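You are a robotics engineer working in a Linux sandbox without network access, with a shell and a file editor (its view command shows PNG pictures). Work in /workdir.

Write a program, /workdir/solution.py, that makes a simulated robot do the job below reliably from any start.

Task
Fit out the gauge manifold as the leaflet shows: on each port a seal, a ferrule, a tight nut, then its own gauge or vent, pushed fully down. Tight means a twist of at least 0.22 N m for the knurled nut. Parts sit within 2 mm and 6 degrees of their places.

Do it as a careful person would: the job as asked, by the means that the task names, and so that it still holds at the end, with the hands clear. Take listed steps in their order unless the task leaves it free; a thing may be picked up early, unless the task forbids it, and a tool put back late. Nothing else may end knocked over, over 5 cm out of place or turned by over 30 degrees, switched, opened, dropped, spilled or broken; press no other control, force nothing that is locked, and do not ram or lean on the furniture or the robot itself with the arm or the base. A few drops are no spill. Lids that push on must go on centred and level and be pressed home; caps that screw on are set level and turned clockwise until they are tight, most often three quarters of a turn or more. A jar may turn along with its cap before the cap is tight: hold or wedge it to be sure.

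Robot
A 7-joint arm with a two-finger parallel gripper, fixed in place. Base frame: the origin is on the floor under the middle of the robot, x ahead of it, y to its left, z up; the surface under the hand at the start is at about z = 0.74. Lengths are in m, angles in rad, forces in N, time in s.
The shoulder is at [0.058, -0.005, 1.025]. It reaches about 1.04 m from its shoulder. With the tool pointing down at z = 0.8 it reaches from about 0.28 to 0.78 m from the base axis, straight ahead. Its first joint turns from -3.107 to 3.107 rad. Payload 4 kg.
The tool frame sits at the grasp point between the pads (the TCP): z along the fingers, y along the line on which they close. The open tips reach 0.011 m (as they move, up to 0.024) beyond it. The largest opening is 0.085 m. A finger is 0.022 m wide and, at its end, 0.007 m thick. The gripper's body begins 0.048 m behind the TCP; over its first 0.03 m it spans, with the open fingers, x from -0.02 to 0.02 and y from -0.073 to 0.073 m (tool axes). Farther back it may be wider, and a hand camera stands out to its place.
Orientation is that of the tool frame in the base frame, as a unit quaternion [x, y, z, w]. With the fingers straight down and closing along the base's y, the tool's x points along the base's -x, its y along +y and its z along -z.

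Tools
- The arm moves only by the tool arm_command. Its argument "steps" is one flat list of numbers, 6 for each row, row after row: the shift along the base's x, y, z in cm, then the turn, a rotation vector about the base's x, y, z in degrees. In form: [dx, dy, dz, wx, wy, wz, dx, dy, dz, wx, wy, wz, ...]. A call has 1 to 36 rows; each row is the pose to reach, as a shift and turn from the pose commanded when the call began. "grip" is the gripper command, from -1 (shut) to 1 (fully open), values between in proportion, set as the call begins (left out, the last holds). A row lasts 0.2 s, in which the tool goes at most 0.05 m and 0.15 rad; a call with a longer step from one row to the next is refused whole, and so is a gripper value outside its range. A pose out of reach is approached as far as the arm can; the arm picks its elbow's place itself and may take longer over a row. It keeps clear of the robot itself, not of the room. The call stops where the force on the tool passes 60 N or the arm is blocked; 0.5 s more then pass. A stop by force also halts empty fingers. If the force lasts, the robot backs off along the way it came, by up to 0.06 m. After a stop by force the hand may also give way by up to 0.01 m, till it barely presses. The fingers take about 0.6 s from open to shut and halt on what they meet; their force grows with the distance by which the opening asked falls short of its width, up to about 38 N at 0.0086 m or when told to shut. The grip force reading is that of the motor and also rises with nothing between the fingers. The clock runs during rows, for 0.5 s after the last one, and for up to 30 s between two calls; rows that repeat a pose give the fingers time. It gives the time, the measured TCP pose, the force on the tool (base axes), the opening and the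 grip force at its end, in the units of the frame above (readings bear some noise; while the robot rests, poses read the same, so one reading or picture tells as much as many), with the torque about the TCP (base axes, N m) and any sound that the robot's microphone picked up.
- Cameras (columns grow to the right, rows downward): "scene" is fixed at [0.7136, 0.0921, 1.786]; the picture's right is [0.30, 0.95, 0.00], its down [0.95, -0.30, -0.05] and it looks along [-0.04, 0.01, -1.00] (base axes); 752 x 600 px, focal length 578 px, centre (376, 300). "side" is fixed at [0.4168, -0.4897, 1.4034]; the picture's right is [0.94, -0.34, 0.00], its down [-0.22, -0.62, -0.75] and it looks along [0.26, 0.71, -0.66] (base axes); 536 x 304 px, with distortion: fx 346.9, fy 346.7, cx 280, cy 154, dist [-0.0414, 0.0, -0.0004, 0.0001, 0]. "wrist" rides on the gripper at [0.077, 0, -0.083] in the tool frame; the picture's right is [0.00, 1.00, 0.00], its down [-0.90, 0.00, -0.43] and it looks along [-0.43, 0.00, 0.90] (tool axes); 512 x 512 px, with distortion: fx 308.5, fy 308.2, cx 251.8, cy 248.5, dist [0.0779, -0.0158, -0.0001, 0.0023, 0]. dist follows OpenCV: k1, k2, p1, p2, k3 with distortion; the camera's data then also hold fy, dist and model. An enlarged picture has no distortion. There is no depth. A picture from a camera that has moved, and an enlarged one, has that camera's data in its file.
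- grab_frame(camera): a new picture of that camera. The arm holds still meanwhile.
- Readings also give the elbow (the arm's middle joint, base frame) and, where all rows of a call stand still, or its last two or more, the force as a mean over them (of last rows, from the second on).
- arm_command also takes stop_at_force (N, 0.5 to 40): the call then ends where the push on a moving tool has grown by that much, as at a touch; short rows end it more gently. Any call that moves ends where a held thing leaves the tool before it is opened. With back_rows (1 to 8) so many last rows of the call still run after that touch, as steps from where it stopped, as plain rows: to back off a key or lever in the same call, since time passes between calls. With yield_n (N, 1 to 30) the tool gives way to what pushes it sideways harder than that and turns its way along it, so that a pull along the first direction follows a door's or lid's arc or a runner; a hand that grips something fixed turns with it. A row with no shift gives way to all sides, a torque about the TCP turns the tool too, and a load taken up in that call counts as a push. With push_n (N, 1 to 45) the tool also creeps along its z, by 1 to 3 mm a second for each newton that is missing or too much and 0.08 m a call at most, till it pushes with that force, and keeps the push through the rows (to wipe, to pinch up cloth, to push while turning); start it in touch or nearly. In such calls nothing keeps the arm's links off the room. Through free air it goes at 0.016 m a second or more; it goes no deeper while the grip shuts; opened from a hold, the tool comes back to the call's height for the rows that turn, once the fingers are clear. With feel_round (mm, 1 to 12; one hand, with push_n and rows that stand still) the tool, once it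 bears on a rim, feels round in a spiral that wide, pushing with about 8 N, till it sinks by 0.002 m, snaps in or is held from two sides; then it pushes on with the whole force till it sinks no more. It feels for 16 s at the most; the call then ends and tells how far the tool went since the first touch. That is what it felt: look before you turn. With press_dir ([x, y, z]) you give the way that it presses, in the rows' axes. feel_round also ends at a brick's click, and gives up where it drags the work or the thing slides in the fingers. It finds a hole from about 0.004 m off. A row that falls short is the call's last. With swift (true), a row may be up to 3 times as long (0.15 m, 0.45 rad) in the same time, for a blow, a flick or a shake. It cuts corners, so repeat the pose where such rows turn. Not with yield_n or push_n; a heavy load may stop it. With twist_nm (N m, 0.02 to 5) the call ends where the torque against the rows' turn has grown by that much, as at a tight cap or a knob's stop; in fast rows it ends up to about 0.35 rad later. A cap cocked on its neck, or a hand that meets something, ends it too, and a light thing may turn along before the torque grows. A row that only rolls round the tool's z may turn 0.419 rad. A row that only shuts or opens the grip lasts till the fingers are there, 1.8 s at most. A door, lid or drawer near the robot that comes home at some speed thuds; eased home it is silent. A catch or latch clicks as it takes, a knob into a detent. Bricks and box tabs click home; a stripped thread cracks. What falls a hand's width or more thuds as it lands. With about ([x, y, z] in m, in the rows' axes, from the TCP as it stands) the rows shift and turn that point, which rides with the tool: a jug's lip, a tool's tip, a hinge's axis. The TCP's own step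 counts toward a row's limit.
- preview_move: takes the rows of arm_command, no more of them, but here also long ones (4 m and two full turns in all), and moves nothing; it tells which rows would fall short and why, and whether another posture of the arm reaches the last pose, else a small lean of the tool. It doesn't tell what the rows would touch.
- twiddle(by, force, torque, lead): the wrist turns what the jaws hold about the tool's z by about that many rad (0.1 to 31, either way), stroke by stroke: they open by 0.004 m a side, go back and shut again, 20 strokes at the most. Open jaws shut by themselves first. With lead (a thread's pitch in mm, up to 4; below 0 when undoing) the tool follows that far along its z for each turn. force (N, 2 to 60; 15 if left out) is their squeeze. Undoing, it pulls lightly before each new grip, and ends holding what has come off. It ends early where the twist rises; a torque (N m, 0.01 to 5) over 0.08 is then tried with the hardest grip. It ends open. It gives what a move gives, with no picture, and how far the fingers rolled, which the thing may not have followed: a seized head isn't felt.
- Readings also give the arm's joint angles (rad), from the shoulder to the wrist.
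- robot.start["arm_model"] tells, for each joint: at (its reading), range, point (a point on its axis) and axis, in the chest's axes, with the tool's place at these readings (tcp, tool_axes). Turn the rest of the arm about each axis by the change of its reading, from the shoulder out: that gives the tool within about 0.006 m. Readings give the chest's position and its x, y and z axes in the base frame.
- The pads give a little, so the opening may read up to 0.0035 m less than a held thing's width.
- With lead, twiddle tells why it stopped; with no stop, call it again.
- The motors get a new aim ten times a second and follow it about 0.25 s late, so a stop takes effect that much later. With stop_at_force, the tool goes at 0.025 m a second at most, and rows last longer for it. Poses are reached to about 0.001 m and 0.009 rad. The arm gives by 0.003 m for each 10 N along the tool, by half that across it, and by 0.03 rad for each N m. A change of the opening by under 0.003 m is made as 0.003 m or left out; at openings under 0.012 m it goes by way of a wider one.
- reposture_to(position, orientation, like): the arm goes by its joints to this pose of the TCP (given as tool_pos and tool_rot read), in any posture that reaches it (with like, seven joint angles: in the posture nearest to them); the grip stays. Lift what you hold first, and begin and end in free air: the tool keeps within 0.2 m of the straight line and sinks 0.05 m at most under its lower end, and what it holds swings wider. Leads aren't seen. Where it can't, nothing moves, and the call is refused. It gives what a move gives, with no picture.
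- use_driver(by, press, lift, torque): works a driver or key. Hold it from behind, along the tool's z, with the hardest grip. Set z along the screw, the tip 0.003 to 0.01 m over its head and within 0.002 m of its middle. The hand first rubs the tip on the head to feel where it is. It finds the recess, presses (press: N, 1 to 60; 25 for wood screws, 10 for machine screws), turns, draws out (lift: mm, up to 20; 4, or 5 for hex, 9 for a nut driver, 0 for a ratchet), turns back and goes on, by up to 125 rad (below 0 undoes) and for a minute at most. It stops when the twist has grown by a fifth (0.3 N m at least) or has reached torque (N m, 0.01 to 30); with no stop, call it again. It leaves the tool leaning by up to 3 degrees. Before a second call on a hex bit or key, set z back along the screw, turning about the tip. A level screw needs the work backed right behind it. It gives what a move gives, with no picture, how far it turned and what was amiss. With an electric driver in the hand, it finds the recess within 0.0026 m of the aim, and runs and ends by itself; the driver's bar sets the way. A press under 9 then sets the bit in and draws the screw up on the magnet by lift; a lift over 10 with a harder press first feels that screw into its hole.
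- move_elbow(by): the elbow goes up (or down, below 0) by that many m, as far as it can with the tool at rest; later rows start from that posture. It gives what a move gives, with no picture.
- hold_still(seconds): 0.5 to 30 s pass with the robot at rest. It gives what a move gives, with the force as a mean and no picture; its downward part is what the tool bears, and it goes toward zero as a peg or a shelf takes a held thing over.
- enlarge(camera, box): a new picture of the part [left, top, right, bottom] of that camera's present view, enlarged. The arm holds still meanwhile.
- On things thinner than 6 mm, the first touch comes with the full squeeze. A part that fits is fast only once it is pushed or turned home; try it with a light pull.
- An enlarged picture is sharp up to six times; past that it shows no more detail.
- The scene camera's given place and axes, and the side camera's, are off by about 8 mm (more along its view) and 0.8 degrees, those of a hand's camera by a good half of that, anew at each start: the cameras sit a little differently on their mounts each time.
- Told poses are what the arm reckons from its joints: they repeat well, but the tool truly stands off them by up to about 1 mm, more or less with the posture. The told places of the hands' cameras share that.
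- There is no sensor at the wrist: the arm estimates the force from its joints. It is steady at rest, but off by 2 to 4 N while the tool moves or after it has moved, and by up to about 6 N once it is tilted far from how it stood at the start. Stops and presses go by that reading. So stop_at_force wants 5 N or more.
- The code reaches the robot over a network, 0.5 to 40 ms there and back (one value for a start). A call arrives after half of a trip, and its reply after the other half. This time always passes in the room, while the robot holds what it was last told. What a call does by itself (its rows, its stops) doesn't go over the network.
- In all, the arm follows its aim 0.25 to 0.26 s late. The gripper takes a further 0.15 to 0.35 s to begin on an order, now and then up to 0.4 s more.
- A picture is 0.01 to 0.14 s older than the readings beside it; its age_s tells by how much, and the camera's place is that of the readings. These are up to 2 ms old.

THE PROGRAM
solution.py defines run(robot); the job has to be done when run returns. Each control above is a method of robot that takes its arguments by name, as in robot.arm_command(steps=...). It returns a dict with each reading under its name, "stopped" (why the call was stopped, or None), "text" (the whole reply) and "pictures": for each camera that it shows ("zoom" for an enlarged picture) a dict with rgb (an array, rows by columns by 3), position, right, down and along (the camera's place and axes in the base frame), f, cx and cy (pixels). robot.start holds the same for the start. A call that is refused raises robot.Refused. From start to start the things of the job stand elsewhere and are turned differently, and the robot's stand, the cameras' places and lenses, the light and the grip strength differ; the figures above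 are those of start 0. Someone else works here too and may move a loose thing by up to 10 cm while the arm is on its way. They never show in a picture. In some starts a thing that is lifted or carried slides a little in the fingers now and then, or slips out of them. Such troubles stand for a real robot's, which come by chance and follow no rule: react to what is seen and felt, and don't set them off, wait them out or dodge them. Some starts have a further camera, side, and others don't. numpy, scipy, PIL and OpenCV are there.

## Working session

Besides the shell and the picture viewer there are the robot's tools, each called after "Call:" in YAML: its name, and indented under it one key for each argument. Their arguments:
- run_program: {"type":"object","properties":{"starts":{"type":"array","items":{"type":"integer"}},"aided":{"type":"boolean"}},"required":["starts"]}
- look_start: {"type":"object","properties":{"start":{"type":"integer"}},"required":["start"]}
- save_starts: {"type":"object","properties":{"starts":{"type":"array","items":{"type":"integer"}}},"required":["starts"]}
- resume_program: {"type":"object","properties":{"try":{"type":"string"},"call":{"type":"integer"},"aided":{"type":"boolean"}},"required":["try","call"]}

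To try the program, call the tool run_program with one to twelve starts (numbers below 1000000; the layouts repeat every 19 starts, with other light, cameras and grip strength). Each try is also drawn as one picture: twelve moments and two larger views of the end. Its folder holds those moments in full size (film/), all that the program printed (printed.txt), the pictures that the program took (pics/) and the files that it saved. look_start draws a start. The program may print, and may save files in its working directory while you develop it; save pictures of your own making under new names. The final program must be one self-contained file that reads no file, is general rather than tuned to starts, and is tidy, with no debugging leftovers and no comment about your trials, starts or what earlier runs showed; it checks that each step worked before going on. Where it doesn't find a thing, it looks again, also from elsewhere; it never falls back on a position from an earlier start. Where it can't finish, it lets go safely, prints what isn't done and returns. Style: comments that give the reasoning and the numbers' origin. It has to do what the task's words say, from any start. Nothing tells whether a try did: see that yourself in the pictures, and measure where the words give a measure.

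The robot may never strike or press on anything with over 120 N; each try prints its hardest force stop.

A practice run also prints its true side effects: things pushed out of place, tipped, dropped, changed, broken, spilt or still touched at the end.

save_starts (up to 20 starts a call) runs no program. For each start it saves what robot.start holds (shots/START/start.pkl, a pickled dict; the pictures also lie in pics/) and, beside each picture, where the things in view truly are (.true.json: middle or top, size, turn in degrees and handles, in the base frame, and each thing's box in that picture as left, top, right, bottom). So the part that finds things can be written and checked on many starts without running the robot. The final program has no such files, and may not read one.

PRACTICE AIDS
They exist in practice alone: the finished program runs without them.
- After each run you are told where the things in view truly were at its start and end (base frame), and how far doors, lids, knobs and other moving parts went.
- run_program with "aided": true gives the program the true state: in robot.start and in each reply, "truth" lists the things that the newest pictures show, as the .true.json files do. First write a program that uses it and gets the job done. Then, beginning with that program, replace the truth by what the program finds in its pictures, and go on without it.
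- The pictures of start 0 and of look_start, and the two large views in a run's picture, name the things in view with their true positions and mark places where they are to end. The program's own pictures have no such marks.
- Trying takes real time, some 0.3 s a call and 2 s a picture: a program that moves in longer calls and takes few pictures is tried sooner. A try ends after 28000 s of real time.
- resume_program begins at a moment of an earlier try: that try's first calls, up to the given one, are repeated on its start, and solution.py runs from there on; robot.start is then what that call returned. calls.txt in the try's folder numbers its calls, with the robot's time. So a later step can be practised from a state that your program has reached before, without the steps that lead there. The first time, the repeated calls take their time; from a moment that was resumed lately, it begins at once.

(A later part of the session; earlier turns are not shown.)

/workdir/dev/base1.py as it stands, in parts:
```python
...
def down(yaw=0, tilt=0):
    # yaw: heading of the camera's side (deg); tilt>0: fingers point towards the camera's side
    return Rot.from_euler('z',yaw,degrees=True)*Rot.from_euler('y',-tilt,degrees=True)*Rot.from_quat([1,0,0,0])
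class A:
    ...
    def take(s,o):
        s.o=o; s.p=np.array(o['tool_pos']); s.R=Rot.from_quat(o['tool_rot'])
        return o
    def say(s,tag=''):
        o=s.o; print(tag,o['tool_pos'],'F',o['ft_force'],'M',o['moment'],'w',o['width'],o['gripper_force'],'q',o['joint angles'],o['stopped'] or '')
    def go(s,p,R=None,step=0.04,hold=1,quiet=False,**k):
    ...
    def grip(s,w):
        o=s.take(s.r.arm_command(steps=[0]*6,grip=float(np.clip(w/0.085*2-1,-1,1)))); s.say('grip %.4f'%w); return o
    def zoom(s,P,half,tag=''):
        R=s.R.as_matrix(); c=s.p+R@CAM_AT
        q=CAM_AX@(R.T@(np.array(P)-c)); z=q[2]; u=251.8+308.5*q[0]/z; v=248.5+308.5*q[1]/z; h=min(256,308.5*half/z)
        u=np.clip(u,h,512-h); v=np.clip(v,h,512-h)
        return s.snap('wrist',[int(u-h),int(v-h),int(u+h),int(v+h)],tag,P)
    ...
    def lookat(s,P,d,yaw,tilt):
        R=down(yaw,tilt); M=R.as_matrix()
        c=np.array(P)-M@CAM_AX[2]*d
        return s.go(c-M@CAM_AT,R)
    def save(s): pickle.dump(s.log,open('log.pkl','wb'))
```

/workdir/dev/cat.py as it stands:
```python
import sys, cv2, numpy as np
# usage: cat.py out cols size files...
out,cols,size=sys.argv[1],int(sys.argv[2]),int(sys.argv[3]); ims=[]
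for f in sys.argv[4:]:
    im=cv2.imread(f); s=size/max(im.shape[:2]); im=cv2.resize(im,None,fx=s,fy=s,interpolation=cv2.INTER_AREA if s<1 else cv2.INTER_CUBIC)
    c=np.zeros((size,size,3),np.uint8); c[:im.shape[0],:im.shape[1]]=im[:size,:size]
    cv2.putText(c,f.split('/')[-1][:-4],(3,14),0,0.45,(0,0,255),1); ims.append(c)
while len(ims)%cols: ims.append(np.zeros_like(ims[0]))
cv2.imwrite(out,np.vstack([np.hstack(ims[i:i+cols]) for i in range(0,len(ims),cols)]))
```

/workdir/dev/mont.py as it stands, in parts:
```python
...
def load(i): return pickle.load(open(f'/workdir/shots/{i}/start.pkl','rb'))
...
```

View /workdir/v/a.png

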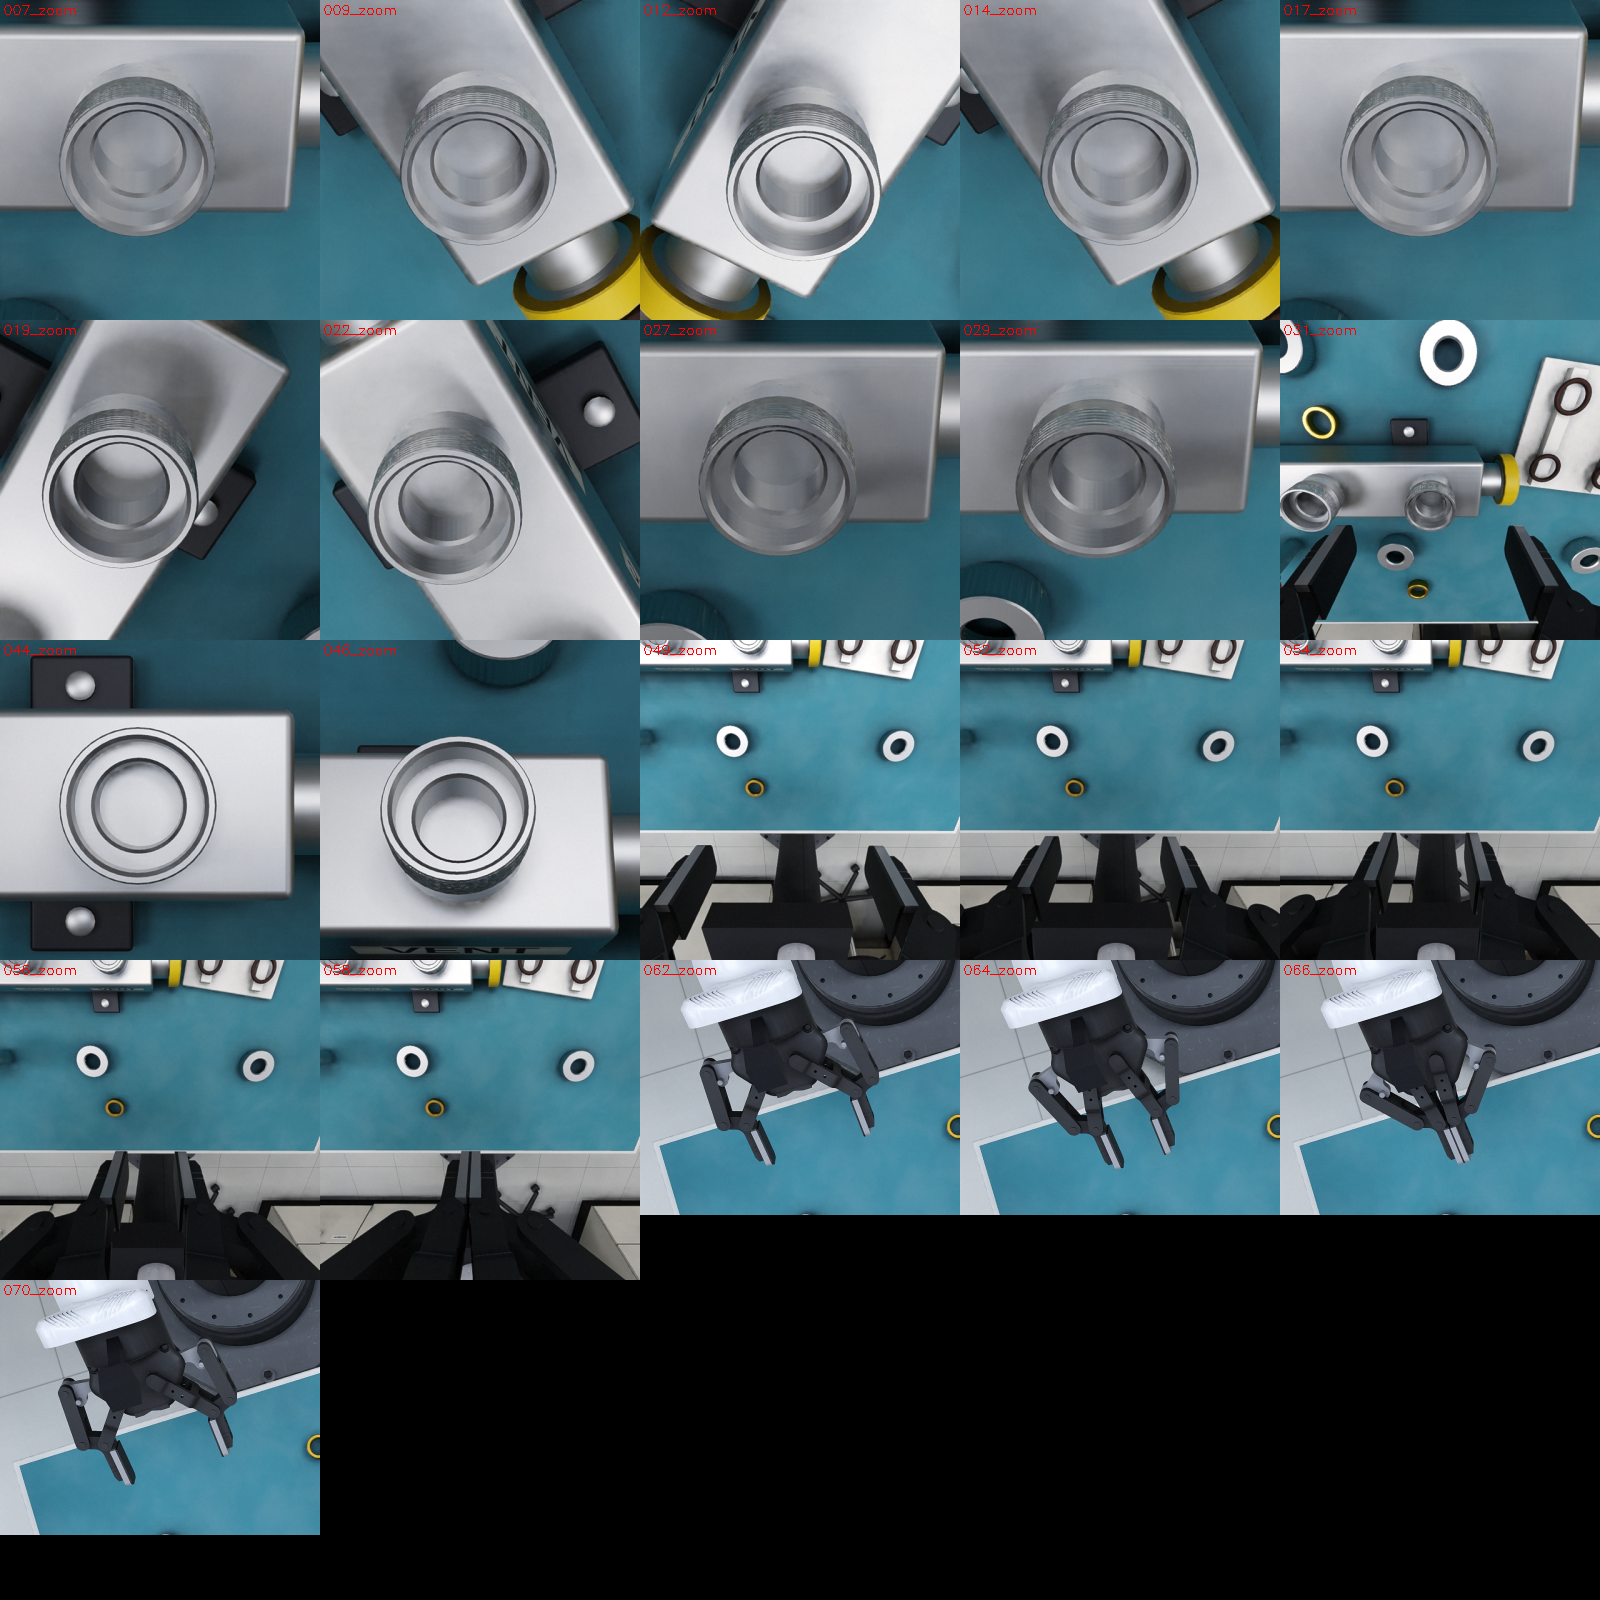

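```bash
cd /workdir; cat > dev/vis0.py <<'E'
import numpy as np, cv2, pickle
from scipy.spatial.transform import Rotation as Rot
from scipy.optimize import least_squares
from scipy.ndimage import map_coordinates, gaussian_filter
np.set_printoptions(precision=4,suppress=True,linewidth=200)
class View:
    def __init__(s,p,fix=np.zeros(6)):
        s.p=p; s.rgb=p['rgb']; s.f=p['f']; s.c=np.array([p['cx'],p['cy']])-0.5
        U,_,Vt=np.linalg.svd(np.array([p['right'],p['down'],p['along']])); s.A0=U@Vt; s.o0=np.array(p['position']); s.fix(fix)
        s.g=gaussian_filter(s.rgb.astype(np.float32).mean(2),1.0)
    def fix(s,x):
        s.o=s.o0+s.A0.T@x[:3]; s.A=Rot.from_rotvec(x[3:]).as_matrix()@s.A0; return s
    def px(s,P):
        q=(np.asarray(P)-s.o)@s.A.T; return s.c+s.f*q[...,:2]/q[...,2:]
    def ray(s,uv):
        uv=np.asarray(uv,float); return np.concatenate([(uv-s.c)/s.f,np.ones(uv.shape[:-1]+(1,))],-1)@s.A
    def on(s,uv,z):
        d=s.ray(uv); return s.o+d*((z-s.o[2])/d[...,2:])
    def at(s,uv,img=None):
        return map_coordinates(s.g if img is None else img,[uv[...,1],uv[...,0]],order=1,mode='nearest')
def circ(C,r,n=90):
    a=np.arange(n)*2*np.pi/n; return np.asarray(C)+r*np.stack([np.cos(a),np.sin(a),0*a],1)
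def draw(im,v,P,col=(0,0,255),k=1):
    for u in v.px(P): cv2.circle(im,(int(round((u[0]+.5)*k-.5)),int(round((u[1]+.5)*k-.5))),1,col,-1)
E
python3 - <<'E'
import sys; sys.path.insert(0,'dev')
from vis0 import *
L=pickle.load(open('runs/004_start0/log.pkl','rb'))
for i,p in enumerate(L): print(i,p['tag'],p['position'],p['f'],p['cx'],p['cy'],p['age_s'])
v=View(L[11])
from scipy.optimize import minimize
def prof(c,rs): 
    a=np.arange(180)*np.pi/90
    return v.at(c+rs[:,None,None]*np.stack([np.cos(a),np.sin(a)],1))
rs=np.arange(100,130,0.5)
c=minimize(lambda c:-np.sum(np.diff(np.median(prof(c,rs),1))**2),[221,264],method='Nelder-Mead').x
print(c); rs=np.arange(60,132,1.0); print(np.c_[rs,np.median(prof(c,rs),1)].round(0).T.astype(int).tolist())
im=np.hstack([cv2.resize(L[i]['rgb'][100:420,60:380,::-1],None,fx=2.4,fy=2.4,interpolation=cv2.INTER_CUBIC) for i in (11,12)]); cv2.imwrite('v/a.png',im)
E
```

```text
0 port [0.7556 0.0397 0.9832] 1340.9 261.9 279.5 0.041
1 port [0.7189 0.1059 0.9834] 1351.8 266.1 277.7 0.039
2 port [0.64   0.1074 0.9827] 1352.7 266.1 273.3 0.048
3 port [0.7181 0.1062 0.9836] 1363.8 255.3 280.1 0.036
4 port [0.756  0.0395 0.983 ] 1352.7 257.5 273.3 0.034
5 port [ 0.718  -0.0263  0.9835] 1352.7 259.7 282.0 0.033
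6 port [ 0.641  -0.0276  0.9832] 1352.7 257.5 273.3 0.021
7 port [0.7549 0.0391 0.9533] 1148.3 259.3 187.7 0.042
8 port [0.7566 0.0402 0.9287] 999.1 257.3 102.8 0.049
9 raw [0.7566 0.0402 0.9287] 308.5 251.8 248.5 0.036
10 full [0.7566 0.0402 0.9287] 321.5 253.3 248.9 0.046
11 port [0.6806 0.0394 0.9658] 1108.1 257.3 255.7 0.029
12 port [0.6281 0.0398 0.9557] 1100.7 259.0 261.1 0.027
13 fingers [0.6266 0.0004 1.0331] 321.5 253.3 248.9 0.042
14 fingers [0.6265 0.0004 1.0331] 321.5 253.3 248.9 0.029
15 fingers [0.6265 0.0005 1.0331] 321.5 253.3 248.9 0.037
16 fingers [0.6265 0.0005 1.0331] 321.5 253.3 248.9 0.034
17 fingers [0.6265 0.0005 1.0331] 321.5 253.3 248.9 0.022
18 hand [0.7136 0.0921 1.786 ] 2166.9 923.5 675.0 0.079
19 hand [0.7136 0.0921 1.786 ] 2166.9 923.5 675.0 0.087
20 hand [0.7136 0.0921 1.786 ] 2166.9 923.5 675.0 0.094
21 hand [0.7136 0.0921 1.786 ] 2166.9 923.5 675.0 0.083
[219.8236 264.9127]
[[60, 61, 62, 63, 64, 65, 66, 67, 68, 69, 70, 71, 72, 73, 74, 75, 76, 77, 78, 79, 80, 81, 82, 83, 84, 85, 86, 87, 88, 89, 90, 91, 92, 93, 94, 95, 96, 97, 98, 99, 100, 101, 102, 103, 104, 105, 106, 107, 108, 109, 110, 111, 112, 113, 114, 115, 116, 117, 118, 119, 120, 121, 122, 123, 124, 125, 126, 127, 128, 129, 130, 131], [193, 187, 180, 170, 167, 165, 165, 164, 150, 131, 110, 96, 91, 80, 80, 77, 106, 161, 200, 204, 209, 213, 213, 212, 212, 212, 212, 212, 211, 211, 210, 208, 206, 205, 202, 198, 197, 195, 194, 192, 188, 181, 172, 166, 163, 155, 145, 118, 95, 81, 78, 78, 80, 92, 130, 182, 210, 216, 216, 216, 216, 215, 202, 163, 118, 111, 150, 191, 205, 208, 208, 208]]
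```

View /workdir/v/a.png

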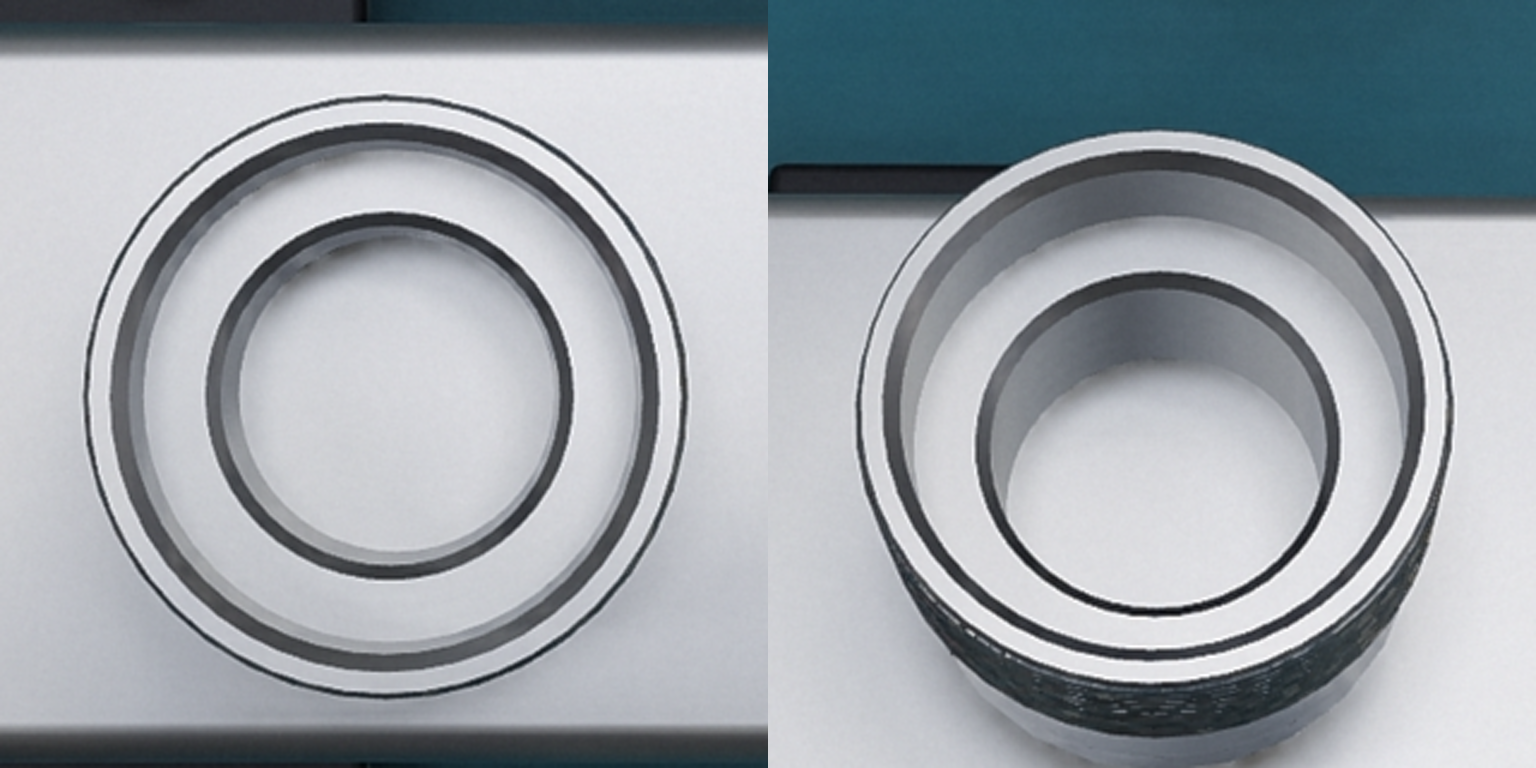

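```bash
cd /workdir; cat >> dev/vis0.py <<'E'
def edges(v,C,r,rng,sign=0,n=90,mask=None):
    P=circ(C,r,n); u=v.px(P); t=np.roll(u,-1,0)-np.roll(u,1,0); nr=np.stack([t[:,1],-t[:,0]],1); nr/=np.linalg.norm(nr,axis=1)[:,None]
    if np.sum(nr*(u-u.mean(0)))<0: nr=-nr
    s=np.arange(-rng-1,rng+1.01,0.5); I=v.at(u[:,None]+s[None,:,None]*nr[:,None]); G=(I[:,2:]-I[:,:-2]); s=s[1:-1]
    G=np.abs(G) if sign==0 else G*sign
    pk=np.zeros_like(G,bool); pk[:,1:-1]=(G[:,1:-1]>G[:,:-2])&(G[:,1:-1]>=G[:,2:])
    sc=np.where(pk,G*np.exp(-0.5*(s/rng)**2),0); k=np.clip(sc.argmax(1),1,len(s)-2); i=np.arange(n)
    a,b,c=G[i,k-1],G[i,k],G[i,k+1]; off=s[k]+0.25*(a-c)/np.minimum(a-2*b+c,-1e-6)
    ok=(sc[i,k]>3)&(u>2).all(1)&(u<np.array(v.g.shape[::-1])-3).all(1)
    if mask is not None: ok&=mask
    return ok,u+off[:,None]*nr,nr
E
cat > dev/ba0.py <<'E'
import sys; sys.path.insert(0,'dev')
from vis0 import *
L=pickle.load(open('runs/004_start0/log.pkl','rb'))
V=[View(p) for p in L if p['tag']=='port']
# per view coarse search
def model(x): return [(x[0],0),(x[1],0),(x[2],x[3])]
dim=np.array([0.0157,0.0169,0.011,-0.008])
def coarse(v):
    gx=cv2.Sobel(v.g,cv2.CV_32F,1,0); gy=cv2.Sobel(v.g,cv2.CV_32F,0,1); best=None
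    g=np.stack(np.meshgrid(np.arange(-.012,.012,.0003),np.arange(-.012,.012,.0003),np.arange(-.008,.008,.002)),-1).reshape(-1,3)+[0.68,0.042,0.812]
    sc=0
    for r,dz in model(dim)[:2]:
        u=v.px(g[:,None]+circ([0,0,dz],r,48)); t=np.roll(u,-1,1)-np.roll(u,1,1); t/=np.linalg.norm(t,axis=2)[...,None]
        sc=sc+np.sqrt(np.abs(v.at(u,gx)*t[...,1]-v.at(u,gy)*t[...,0])).mean(1)
    return g[sc.argmax()]
Cs=[]
for v in V:
    C=coarse(v)
    for rng in (4,3,2):
        E=[edges(v,C+[0,0,dz],r,rng) for r,dz in model(dim)[:2]]
        f=lambda C:np.concatenate([((v.px(circ(C+[0,0,dz],r))-e[1])*e[2]).sum(1)[e[0]] for (r,dz),e in zip(model(dim),E)])
        C=least_squares(f,C,loss='cauchy',f_scale=.5,x_scale=1e-3).x
    Cs.append(C); print(C,np.median(np.abs(f(C))))
Es=[[edges(v,C+[0,0,dz],r,2.5 if dz==0 else 4,sign=0 if dz==0 else 1) for r,dz in model(dim)] for v,C in zip(V,Cs)]
def F(x,per=False):
    out=[]
    for v,E in zip(V,Es):
        v.fix(x[:6]); out.append(np.concatenate([((v.px(circ(x[6:9]+[0,0,dz],r))-e[1])*e[2]).sum(1)[e[0]] for (r,dz),e in zip(model(x[9:]),E)]))
    return out if per else np.concatenate(out+[x[:3]/0.004,x[3:6]/0.008])
x=least_squares(F,np.r_[np.zeros(6),np.mean(Cs,0),dim],loss='soft_l1',f_scale=.5,x_scale=1e-3).x
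print(x*1000,[round(float(np.median(np.abs(r))),2) for r in F(x,True)])
ims=[]
for v in V:
    im=v.rgb[:,:,::-1].copy()
    for r,dz in model(x[9:]): draw(im,v,circ(x[6:9]+[0,0,dz],r,30))
    ims.append(im[60:420,60:420])
ims.append(ims[0]*0)
cv2.imwrite('v/a.png',np.vstack([np.hstack(ims[i:i+4]) for i in (0,4,8)]))
E
python3 dev/ba0.py
```

```text
[0.6774 0.045  0.8159] 0.16416346922342767
[0.6768 0.0369 0.8154] 0.1477476796023889
[0.6838 0.0324 0.8156] 0.14445167809578408
[0.6769 0.0365 0.8155] 0.15928984194823584
[0.6773 0.0448 0.8159] 0.17682795400747092
[0.6846 0.0486 0.8155] 0.17349736345459937
[0.6915 0.0439 0.8156] 0.1433705411316208
[0.6775 0.0449 0.8173] 0.14664522607982927
[0.6775 0.0451 0.8183] 0.23647534832077122
[0.6781 0.045  0.8138] 0.0775400137342766
[0.6791 0.0448 0.8114] 0.13089586117560298
[  3.9855  -5.2702   6.0485  -4.2957  -1.231    8.3725 683.902   40.4417 815.6218  14.919   16.0756  10.5097  -7.4554] [0.73, 0.54, 0.93, 1.0, 1.05, 0.18, 1.17, 0.43, 0.22, 0.54, 0.48]
```

View /workdir/v/a.png

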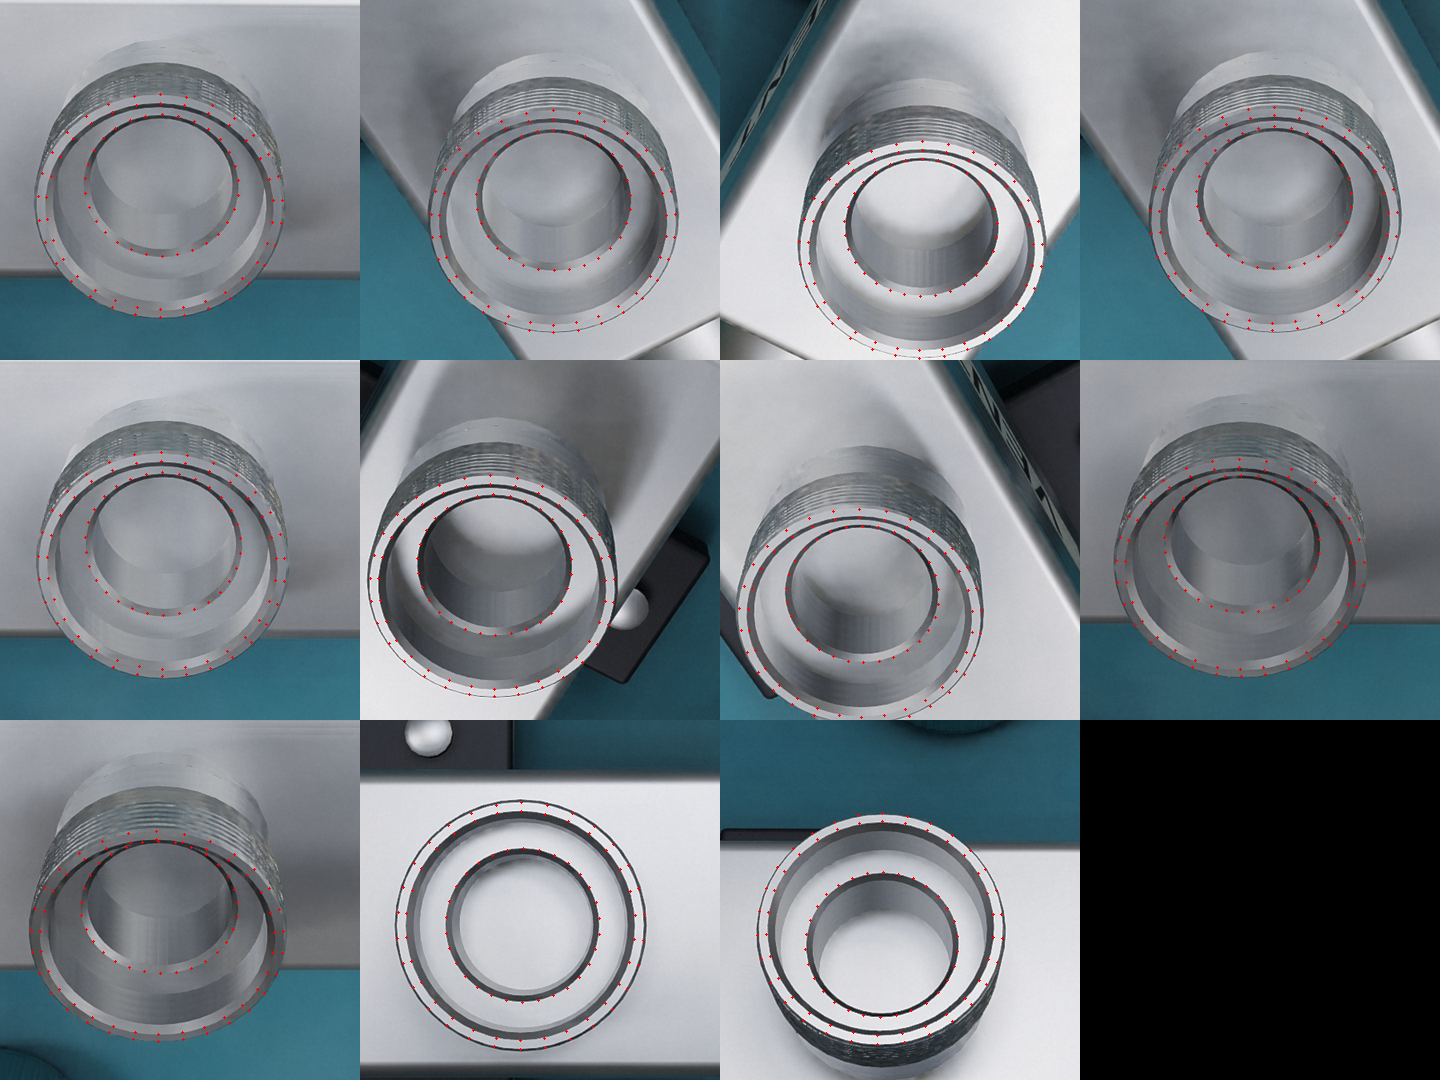

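```bash
cd /workdir; cat > dev/e2.py <<'E'
def tip(w): return 0.011+np.sqrt(0.0575**2-(0.037-(0.085-w)/2)**2)-0.044
def near(a,name,P):
    t=[t for t in a.r.grab_frame(camera='scene')['truth'] if name in t['name']] if 0 else None
def show(p,name):
    for t in p['truth'] or []:
        if name in t['name'] and np.hypot(t['centre'][0]-p['P'][0],t['centre'][1]-p['P'][1])<0.05: print('   TRUTH',t['name'],t['centre'],t['tilt'],t['yaw'],t['foot_top_z'],t['size'])
def run(robot):
    a=A(robot)
    a.go([0.55,0.1,1.0],down(100,0),quiet=True); a.go([0.6,0.0,1.0],down(0,0),quiet=True)
    PORT=np.array([0.6839,0.0404,0.8156]); Z=np.array([0,0,1.])
    R=down(-8,0)
    # touch the table
    a.grip(0.028); a.go([0.55,-0.03,0.78],R); a.go([0.55,-0.03,0.76],R,step=0.001,stop_at_force=5,hold=0); print(a.o['text']); a.take(robot.hold_still(seconds=1)); a.say('hold')
    a.go([0.55,-0.03,0.85],R)
    S=np.array([0.690,-0.061,0.757])
    a.grip(0.04); a.go(S+Z*0.08,R); show(a.zoom(S,0.03,'seal'),'seal')
    a.go(S+Z*0.03,R); a.go(S+Z*(tip(0.028)-0.0015),R); show(a.zoom(S,0.03,'seal'),'seal')
    a.grip(0.030); a.grip(0.026); show(a.zoom(S,0.03,'seal held'),'seal')
    a.go(S+Z*0.13,R); show(a.zoom(a.p-Z*0.022,0.03,'seal held'),'seal')
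    R=down(0,0)
    a.go(PORT+Z*0.06,R); show(a.zoom(PORT+Z*0.02,0.045,'seal over port'),'seal')
    a.go(PORT+Z*0.03,R); a.go(PORT+Z*0.0255,R); show(a.zoom(PORT,0.03,'seal on port'),'seal')
    a.grip(0.034); show(a.zoom(PORT,0.03,'seal released'),'seal')
    a.go(PORT+Z*0.07,R); show(a.zoom(PORT,0.03,'seal in port'),'seal')
    a.lookat(PORT,0.15,0,25); show(a.zoom(PORT,0.03,'seal in port'),'seal')
    a.save()
E
cat dev/base1.py dev/e2.py > solution.py
```

```text
(no output)
```

Call:
run_program:
  starts: [0]
  aided: true

```text
start 0: the program ran to its end; ended at 33 s after 29 calls; force stops 0; side effects: none; picture: runs/005_start0/film.png
truly, at the start (base frame, m): rubber seal middle [0.741, -0.128, 0.757], turned -98.0 degrees; brass ferrule middle [0.728, 0.135, 0.745], turned 113.0 degrees; thermal gauge middle [0.585, 0.206, 0.794], turned 79.0 degrees; rubber seal middle [0.749, -0.069, 0.757], turned -98.0 degrees; brass ferrule middle [0.511, 0.061, 0.745], turned -15.0 degrees; thermocouple gauge middle [0.634, 0.291, 0.793], turned 178.0 degrees; rubber seal middle [0.682, -0.12, 0.757], turned -98.0 degrees; brass ferrule middle [0.571, 0.437, 0.745], turned 134.0 degrees; cold cathode gauge middle [0.795, 0.562, 0.795], turned -150.0 degrees; rubber seal middle [0.69, -0.061, 0.757], turned -98.0 degrees; brass ferrule middle [0.554, 0.274, 0.745], turned 85.0 degrees; vent fitting middle [0.812, 0.394, 0.786], turned 4.0 degrees; knurled nut middle [0.581, 0.083, 0.749], turned 25.0 degrees; knurled nut middle [0.777, 0.028, 0.749], turned -146.0 degrees; knurled nut middle [0.786, 0.149, 0.749], turned -101.0 degrees; knurled nut middle [0.575, -0.137, 0.749], turned -13.0 degrees
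truly, at the end (base frame, m): rubber seal middle [0.741, -0.128, 0.757], turned -98.0 degrees; brass ferrule middle [0.728, 0.135, 0.745], turned 113.0 degrees; thermal gauge middle [0.585, 0.206, 0.794], turned 79.0 degrees; rubber seal middle [0.749, -0.069, 0.757], turned -98.0 degrees; brass ferrule middle [0.511, 0.061, 0.745], turned -15.0 degrees; thermocouple gauge middle [0.634, 0.291, 0.793], turned 178.0 degrees; rubber seal middle [0.682, -0.12, 0.757], turned -98.0 degrees; brass ferrule middle [0.571, 0.437, 0.745], turned 134.0 degrees; cold cathode gauge middle [0.795, 0.562, 0.795], turned -150.0 degrees; rubber seal middle [0.69, -0.062, 0.757], turned -97.0 degrees; brass ferrule middle [0.554, 0.274, 0.745], turned 85.0 degrees; vent fitting middle [0.812, 0.394, 0.786], turned 4.0 degrees; knurled nut middle [0.581, 0.083, 0.749], turned 25.0 degrees; knurled nut middle [0.777, 0.028, 0.749], turned -146.0 degrees; knurled nut middle [0.786, 0.149, 0.749], turned -101.0 degrees; knurled nut middle [0.575, -0.137, 0.749], turned -13.0 degrees
 [1.1, -0.4, -0.3] M [0.28, 0.24, -0.08] w 0.028 0.1 q [-0.098, 0.641, -0.058, 1.634, 0.047, 0.869, -0.119] 
grip 0.0400 [0.5496, -0.0296, 0.8503] F [-1.1, -0.4, -0.3] M [0.3, -0.01, -0.03] w 0.04 0.0 q [-0.106, 0.639, -0.063, 1.635, 0.042, 0.866, -0.11] 
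go [ 0.69  -0.061  0.837] [0.6898, -0.0614, 0.8363] F [-1.1, 1.4, -1.1] M [0.03, 0.02, -0.04] w 0.04 0.1 q [-0.115, 0.955, -0.04, 1.016, 0.038, 1.171, -0.061] 
   TRUTH rubber seal [0.69, -0.061, 0.757] 0 -98.0 [0.755, 0.759] [0.028, 0.028, 0.004]
go [ 0.69  -0.061  0.787] [0.6901, -0.0611, 0.7872] F [-0.1, -0.4, -2.4] M [0.31, 0.18, -0.02] w 0.04 0.0 q [-0.113, 1.014, -0.037, 1.059, 0.038, 1.068, -0.063] 
go [ 0.69   -0.061   0.7794] [0.6903, -0.0611, 0.7798] F [-0.4, 2.0, -1.2] M [-0.1, -0.05, -0.14] w 0.04 0.2 q [-0.113, 1.023, -0.037, 1.063, 0.038, 1.054, -0.063] 
   TRUTH rubber seal [0.69, -0.061, 0.757] 0 -98.0 [0.755, 0.759] [0.028, 0.028, 0.004]
grip 0.0300 [0.6903, -0.0611, 0.7798] F [0.9, 2.8, -0.8] M [-0.22, 0.23, -0.12] w 0.0301 0.1 q [-0.112, 1.023, -0.035, 1.063, 0.037, 1.054, -0.072] 
grip 0.0260 [0.6904, -0.0611, 0.7801] F [0.7, 2.5, -0.3] M [-0.19, 0.23, -0.1] w 0.0259 0.4 q [-0.112, 1.023, -0.035, 1.063, 0.037, 1.054, -0.072] 
   TRUTH rubber seal [0.69, -0.062, 0.757] 0 -97.0 [0.755, 0.759] [0.028, 0.028, 0.004]
go [ 0.69  -0.061  0.887] [0.6897, -0.0604, 0.8868] F [-1.4, 0.4, -1.4] M [0.12, -0.06, -0.03] w 0.0259 0.0 q [-0.112, 0.908, -0.037, 0.948, 0.033, 1.288, -0.059] 
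   TRUTH rubber seal [0.69, -0.062, 0.757] 0 -97.0 [0.755, 0.759] [0.028, 0.028, 0.004]
go [0.6839 0.0404 0.8756] [0.6835, 0.0405, 0.8756] F [0.2, -0.7, -0.7] M [0.22, 0.05, -0.1] w 0.0259 0.1 q [0.037, 0.899, -0.063, 1.005, 0.052, 1.241, -0.093] 
go [0.6839 0.0404 0.8456] [0.6843, 0.04, 0.8452] F [-0.8, -0.2, -2.3] M [0.09, 0.06, -0.07] w 0.0259 0.1 q [0.031, 0.927, -0.065, 1.047, 0.051, 1.168, -0.089] 
go [0.6839 0.0404 0.8411] [0.6845, 0.0406, 0.8413] F [-0.3, 0.9, -0.7] M [0.06, 0.02, -0.18] w 0.0259 0.2 q [0.038, 0.934, -0.059, 1.045, 0.056, 1.166, -0.096] 
grip 0.0340 [0.6839, 0.0405, 0.8411] F [1.1, 0.4, -1.0] M [0.03, 0.32, -0.12] w 0.0339 0.0 q [0.038, 0.934, -0.059, 1.049, 0.056, 1.164, -0.096] 
go [0.6839 0.0404 0.8856] [0.6836, 0.0407, 0.8857] F [0.4, 1.6, -0.8] M [-0.09, 0.2, -0.07] w 0.0339 0.0 q [0.033, 0.887, -0.065, 0.997, 0.047, 1.26, -0.087] 
go [0.6503 0.0404 0.8578] [0.6504, 0.0407, 0.8578] F [0.1, 0.4, -0.2] M [0.2, -0.07, 0.03] w 0.0339 0.1 q [0.087, 0.623, 0.002, 1.756, 0.119, 0.332, -0.192]
```

```bash
cd /workdir; head -22 runs/005_start0/printed.txt | cut -c1-400; python3 dev/cat.py v/a.png 3 512 $(ls runs/005_start0/pics/*zoom.png | head -3)
```

```text
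grip 0.0280 [0.5998, 0.0003, 1.0002] F [-1.0, -0.8, -0.3] M [0.29, 0.0, -0.06] w 0.028 0.0 q [-0.061, 0.59, -0.11, 1.194, 0.061, 1.361, -0.04] 
go [ 0.55 -0.03  0.78] [0.5503, -0.0299, 0.7798] F [0.3, 1.3, -1.6] M [-0.02, -0.04, -0.18] w 0.028 0.1 q [-0.094, 0.761, -0.051, 1.684, 0.058, 0.7, -0.127] 
go [ 0.55 -0.03  0.76] [0.55, -0.0304, 0.7632] F [0.9, 0.7, -0.9] M [0.0, 0.28, -0.08] w 0.028 0.0 q [-0.094, 0.791, -0.049, 1.691, 0.059, 0.661, -0.126] stopped in row 20: the force on the tool changed by as much as was asked; the commanded pose now lies on the row's line, as far along as the tool got
time_s: 14.3
tool_pos: [0.55, -0.0304, 0.7632]
tool_rot: [0.998, -0.07, -0.001, 0.001]
ft_force: [0.9, 0.7, -0.9]
moment: [0.0, 0.28, -0.08]
width: 0.028
gripper_force: 0.0
joint angles: [-0.094, 0.791, -0.049, 1.691, 0.059, 0.661, -0.126]
elbow: [0.3571, -0.033, 1.3209]
joints allow a turn about the tool's z of: [3.84, -4.014]
chest position: [0.0001, -0.0001, 1.0248]
chest axes: [[1.0, 0.0, 0.0], [0.0, 1.0, 0.0], [0.0, 0.0, 1.0]]
stopped in row 20: the force on the tool changed by as much as was asked; the commanded pose now lies on the row's line, as far along as the tool got
hold [0.5502, -0.0303, 0.7632] F [1.0, 0.7, -1.0] M [-0.01, 0.29, -0.07] w 0.028 0.0 q [-0.093, 0.791, -0.049, 1.691, 0.059, 0.661, -0.127] 
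go [ 0.55 -0.03  0.85] [0.5496, -0.0295, 0.8504] F [1.1, -0.4, -0.3] M [0.28, 0.24, -0.08] w 0.028 0.1 q [-0.098, 0.641, -0.058, 1.634, 0.047, 0.869, -0.119] 
grip 0.0400 [0.5496, -0.0296, 0.8503] F [-1.1, -0.4, -0.3] M [0.3, -0.01, -0.03] w 0.04 0.0 q [-0.106, 0.639, -0.063, 1.635, 0.042, 0.866, -0.11] 
go [ 0.69  -0.061  0.837] [0.6898, -0.0614, 0.8363] F [-1.1, 1.4, -1.1] M [0.03, 0.02, -0.04] w 0.04 0.1 q [-0.115, 0.955, -0.04, 1.016, 0.038, 1.171, -0.061] 
   TRUTH rubber seal [0.69, -0.061, 0.757] 0 -98.0 [0.755, 0.759] [0.028, 0.028, 0.004]
go [ 0.69  -0.061  0.787] [0.6901, -0.0611, 0.7872] F [-0.1, -0.4, -2.4] M [0.31, 0.18, -0.02] w 0.04 0.0 q [-0.113, 1.014, -0.037, 1.059, 0.038, 1.068, -0.063] 
```

View /workdir/v/a.png

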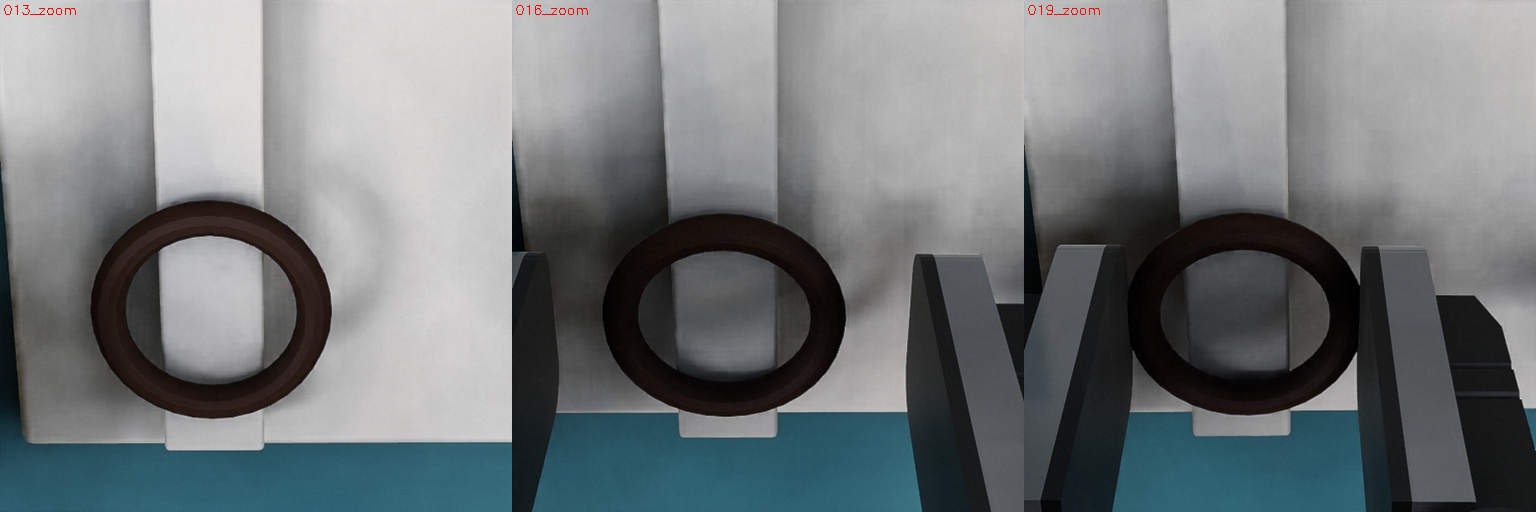

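```bash
cd /workdir; cat > dev/e2.py <<'E'
def show(p,name):
    for t in p['truth'] or []:
        if name in t['name'] and np.hypot(t['centre'][0]-p['P'][0],t['centre'][1]-p['P'][1])<0.03: print('   TRUTH',t['name'],t['centre'],t['tilt'],t['yaw'],t['foot_top_z'],t['size'])
def run(robot):
    a=A(robot)
    a.go([0.55,0.1,1.0],down(100,0),quiet=True); a.go([0.6,0.0,1.0],down(0,0),quiet=True)
    PORT=np.array([0.6839,0.0404,0.8156]); Z=np.array([0,0,1.])
    R=down(-8,0)
    for S,dz,w in (([0.690,-0.061,0.757],-0.004,0.026),([0.682,-0.12,0.757],-0.0025,0.026),([0.741,-0.128,0.757],-0.0025,0.023),([0.749,-0.069,0.757],-0.001,0.023)):
        S=np.array(S); print(S,dz,w)
        a.go(S+Z*0.06,R,quiet=True,grip=0.04/0.0425-1); a.go(S+Z*0.03,R,quiet=True); a.go(S+Z*(0.0232+dz),R); a.grip(w); show(a.zoom(S,0.025,'seal held'),'seal')
        a.go(S+Z*0.06,R,step=0.01); show(a.zoom(a.p-Z*0.022,0.025,'seal held'),'seal')
        a.go(S+Z*(0.0235+dz),R,step=0.01,quiet=True); a.grip(0.04); a.go(S+Z*0.06,R,quiet=True)
    a.save()
E
cat dev/base1.py dev/e2.py > solution.py
```

```text
(no output)
```

Call:
run_program:
  starts: [0]
  aided: true

```text
start 0: the program ran to its end; ended at 46 s after 42 calls; force stops 0; side effects: none; picture: runs/006_start0/film.png
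truly, at the start (base frame, m): rubber seal middle [0.741, -0.128, 0.757], turned -98.0 degrees; brass ferrule middle [0.728, 0.135, 0.745], turned 113.0 degrees; thermal gauge middle [0.585, 0.206, 0.794], turned 79.0 degrees; rubber seal middle [0.749, -0.069, 0.757], turned -98.0 degrees; brass ferrule middle [0.511, 0.061, 0.745], turned -15.0 degrees; thermocouple gauge middle [0.634, 0.291, 0.793], turned 178.0 degrees; rubber seal middle [0.682, -0.12, 0.757], turned -98.0 degrees; brass ferrule middle [0.571, 0.437, 0.745], turned 134.0 degrees; cold cathode gauge middle [0.795, 0.562, 0.795], turned -150.0 degrees; rubber seal middle [0.69, -0.061, 0.757], turned -98.0 degrees; brass ferrule middle [0.554, 0.274, 0.745], turned 85.0 degrees; vent fitting middle [0.812, 0.394, 0.786], turned 4.0 degrees; knurled nut middle [0.581, 0.083, 0.749], turned 25.0 degrees; knurled nut middle [0.777, 0.028, 0.749], turned -146.0 degrees; knurled nut middle [0.786, 0.149, 0.749], turned -101.0 degrees; knurled nut middle [0.575, -0.137, 0.749], turned -13.0 degrees
truly, at the end (base frame, m): rubber seal middle [0.741, -0.137, 0.756], turned -104.0 degrees; brass ferrule middle [0.728, 0.135, 0.745], turned 113.0 degrees; thermal gauge middle [0.585, 0.206, 0.794], turned 79.0 degrees; rubber seal middle [0.75, -0.062, 0.756], turned -99.0 degrees; brass ferrule middle [0.511, 0.061, 0.745], turned -15.0 degrees; thermocouple gauge middle [0.634, 0.291, 0.793], turned 178.0 degrees; rubber seal middle [0.683, -0.12, 0.757], turned -98.0 degrees; brass ferrule middle [0.571, 0.437, 0.745], turned 134.0 degrees; cold cathode gauge middle [0.795, 0.562, 0.795], turned -150.0 degrees; rubber seal middle [0.69, -0.063, 0.757], turned -98.0 degrees; brass ferrule middle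 [0.554, 0.274, 0.745], turned 85.0 degrees; vent fitting middle [0.812, 0.394, 0.786], turned 4.0 degrees; knurled nut middle [0.581, 0.083, 0.749], turned 25.0 degrees; knurled nut middle [0.777, 0.028, 0.749], turned -146.0 degrees; knurled nut middle [0.786, 0.149, 0.749], turned -101.0 degrees; knurled nut middle [0.575, -0.137, 0.749], turned -13.0 degrees
 
[ 0.682 -0.12   0.757] -0.0025 0.026
go [ 0.682  -0.12    0.7777] [0.6822, -0.1206, 0.7783] F [-0.4, 1.3, -0.9] M [0.03, 0.02, 0.02] w 0.0403 0.0 q [-0.227, 1.03, -0.075, 1.056, 0.075, 1.058, 0.017] 
grip 0.0260 [0.6822, -0.1206, 0.7783] F [-0.5, 1.5, -0.8] M [0.01, 0.01, 0.02] w 0.0269 0.9 q [-0.227, 1.03, -0.075, 1.056, 0.073, 1.058, 0.017] 
   TRUTH rubber seal [0.682, -0.122, 0.757] 0 -98.0 [0.755, 0.759] [0.028, 0.028, 0.004]
go [ 0.682 -0.12   0.817] [0.6824, -0.1193, 0.8166] F [-0.6, 0.5, -2.2] M [0.18, 0.04, -0.1] w 0.0264 0.2 q [-0.223, 0.984, -0.075, 1.025, 0.068, 1.138, 0.014] 
   TRUTH rubber seal [0.682, -0.121, 0.757] 0 -98.0 [0.755, 0.759] [0.028, 0.028, 0.004]
grip 0.0400 [0.6812, -0.1203, 0.7776] F [1.3, 1.3, -0.2] M [-0.04, 0.4, -0.14] w 0.0403 0.2 q [-0.225, 1.028, -0.072, 1.065, 0.07, 1.051, 0.014] 
[ 0.741 -0.128  0.757] -0.0025 0.023
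go [ 0.741  -0.128   0.7777] [0.7408, -0.1277, 0.7793] F [-0.3, 0.7, -2.2] M [-0.09, 0.02, -0.06] w 0.0403 0.1 q [-0.204, 1.197, -0.059, 0.668, 0.058, 1.278, 0.024] 
grip 0.0230 [0.7411, -0.1275, 0.7784] F [0.3, 1.2, -0.5] M [-0.08, 0.11, -0.08] w 0.0232 0.0 q [-0.202, 1.197, -0.058, 0.668, 0.059, 1.276, 0.024] 
   TRUTH rubber seal [0.741, -0.133, 0.758] 29 -100.0 [0.749, 0.767] [0.028, 0.028, 0.004]
go [ 0.741 -0.128  0.817] [0.741, -0.128, 0.8175] F [-0.1, -0.6, -1.3] M [0.21, 0.16, -0.09] w 0.0232 0.0 q [-0.201, 1.159, -0.058, 0.627, 0.058, 1.354, 0.028] 
   TRUTH rubber seal [0.741, -0.132, 0.757] 0 -100.0 [0.755, 0.759] [0.028, 0.028, 0.004]
grip 0.0400 [0.7411, -0.1284, 0.7777] F [-0.8, 2.1, 0.1] M [-0.16, 0.03, 0.01] w 0.04 0.0 q [-0.208, 1.204, -0.059, 0.656, 0.052, 1.285, 0.033] 
[ 0.749 -0.069  0.757] -0.001 0.023
go [ 0.749  -0.069   0.7792] [0.7486, -0.069, 0.7803] F [1.7, -1.4, 0.4] M [0.31, 0.17, -0.07] w 0.04 0.1 q [-0.113, 1.194, -0.047, 0.67, 0.051, 1.278, -0.059] 
grip 0.0230 [0.7486, -0.0691, 0.7794] F [-0.4, 0.4, 0.5] M [0.12, 0.03, -0.11] w 0.0232 0.1 q [-0.113, 1.196, -0.047, 0.67, 0.051, 1.276, -0.059] 
   TRUTH rubber seal [0.75, -0.065, 0.758] 28 -98.0 [0.75, 0.766] [0.028, 0.028, 0.004]
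go [ 0.749 -0.069  0.817] [0.7488, -0.0685, 0.8174] F [1.2, 1.7, -1.5] M [-0.14, 0.34, -0.08] w 0.0232 0.1 q [-0.117, 1.154, -0.052, 0.639, 0.044, 1.346, -0.054] 
   TRUTH rubber seal [0.75, -0.066, 0.757] 0 -98.0 [0.755, 0.759] [0.028, 0.028, 0.004]
grip 0.0400 [0.7493, -0.0697, 0.7799] F [0.9, -0.7, -1.5] M [0.29, 0.26, 0.07] w 0.04 0.1 q [-0.113, 1.197, -0.045, 0.661, 0.047, 1.283, -0.056]
```

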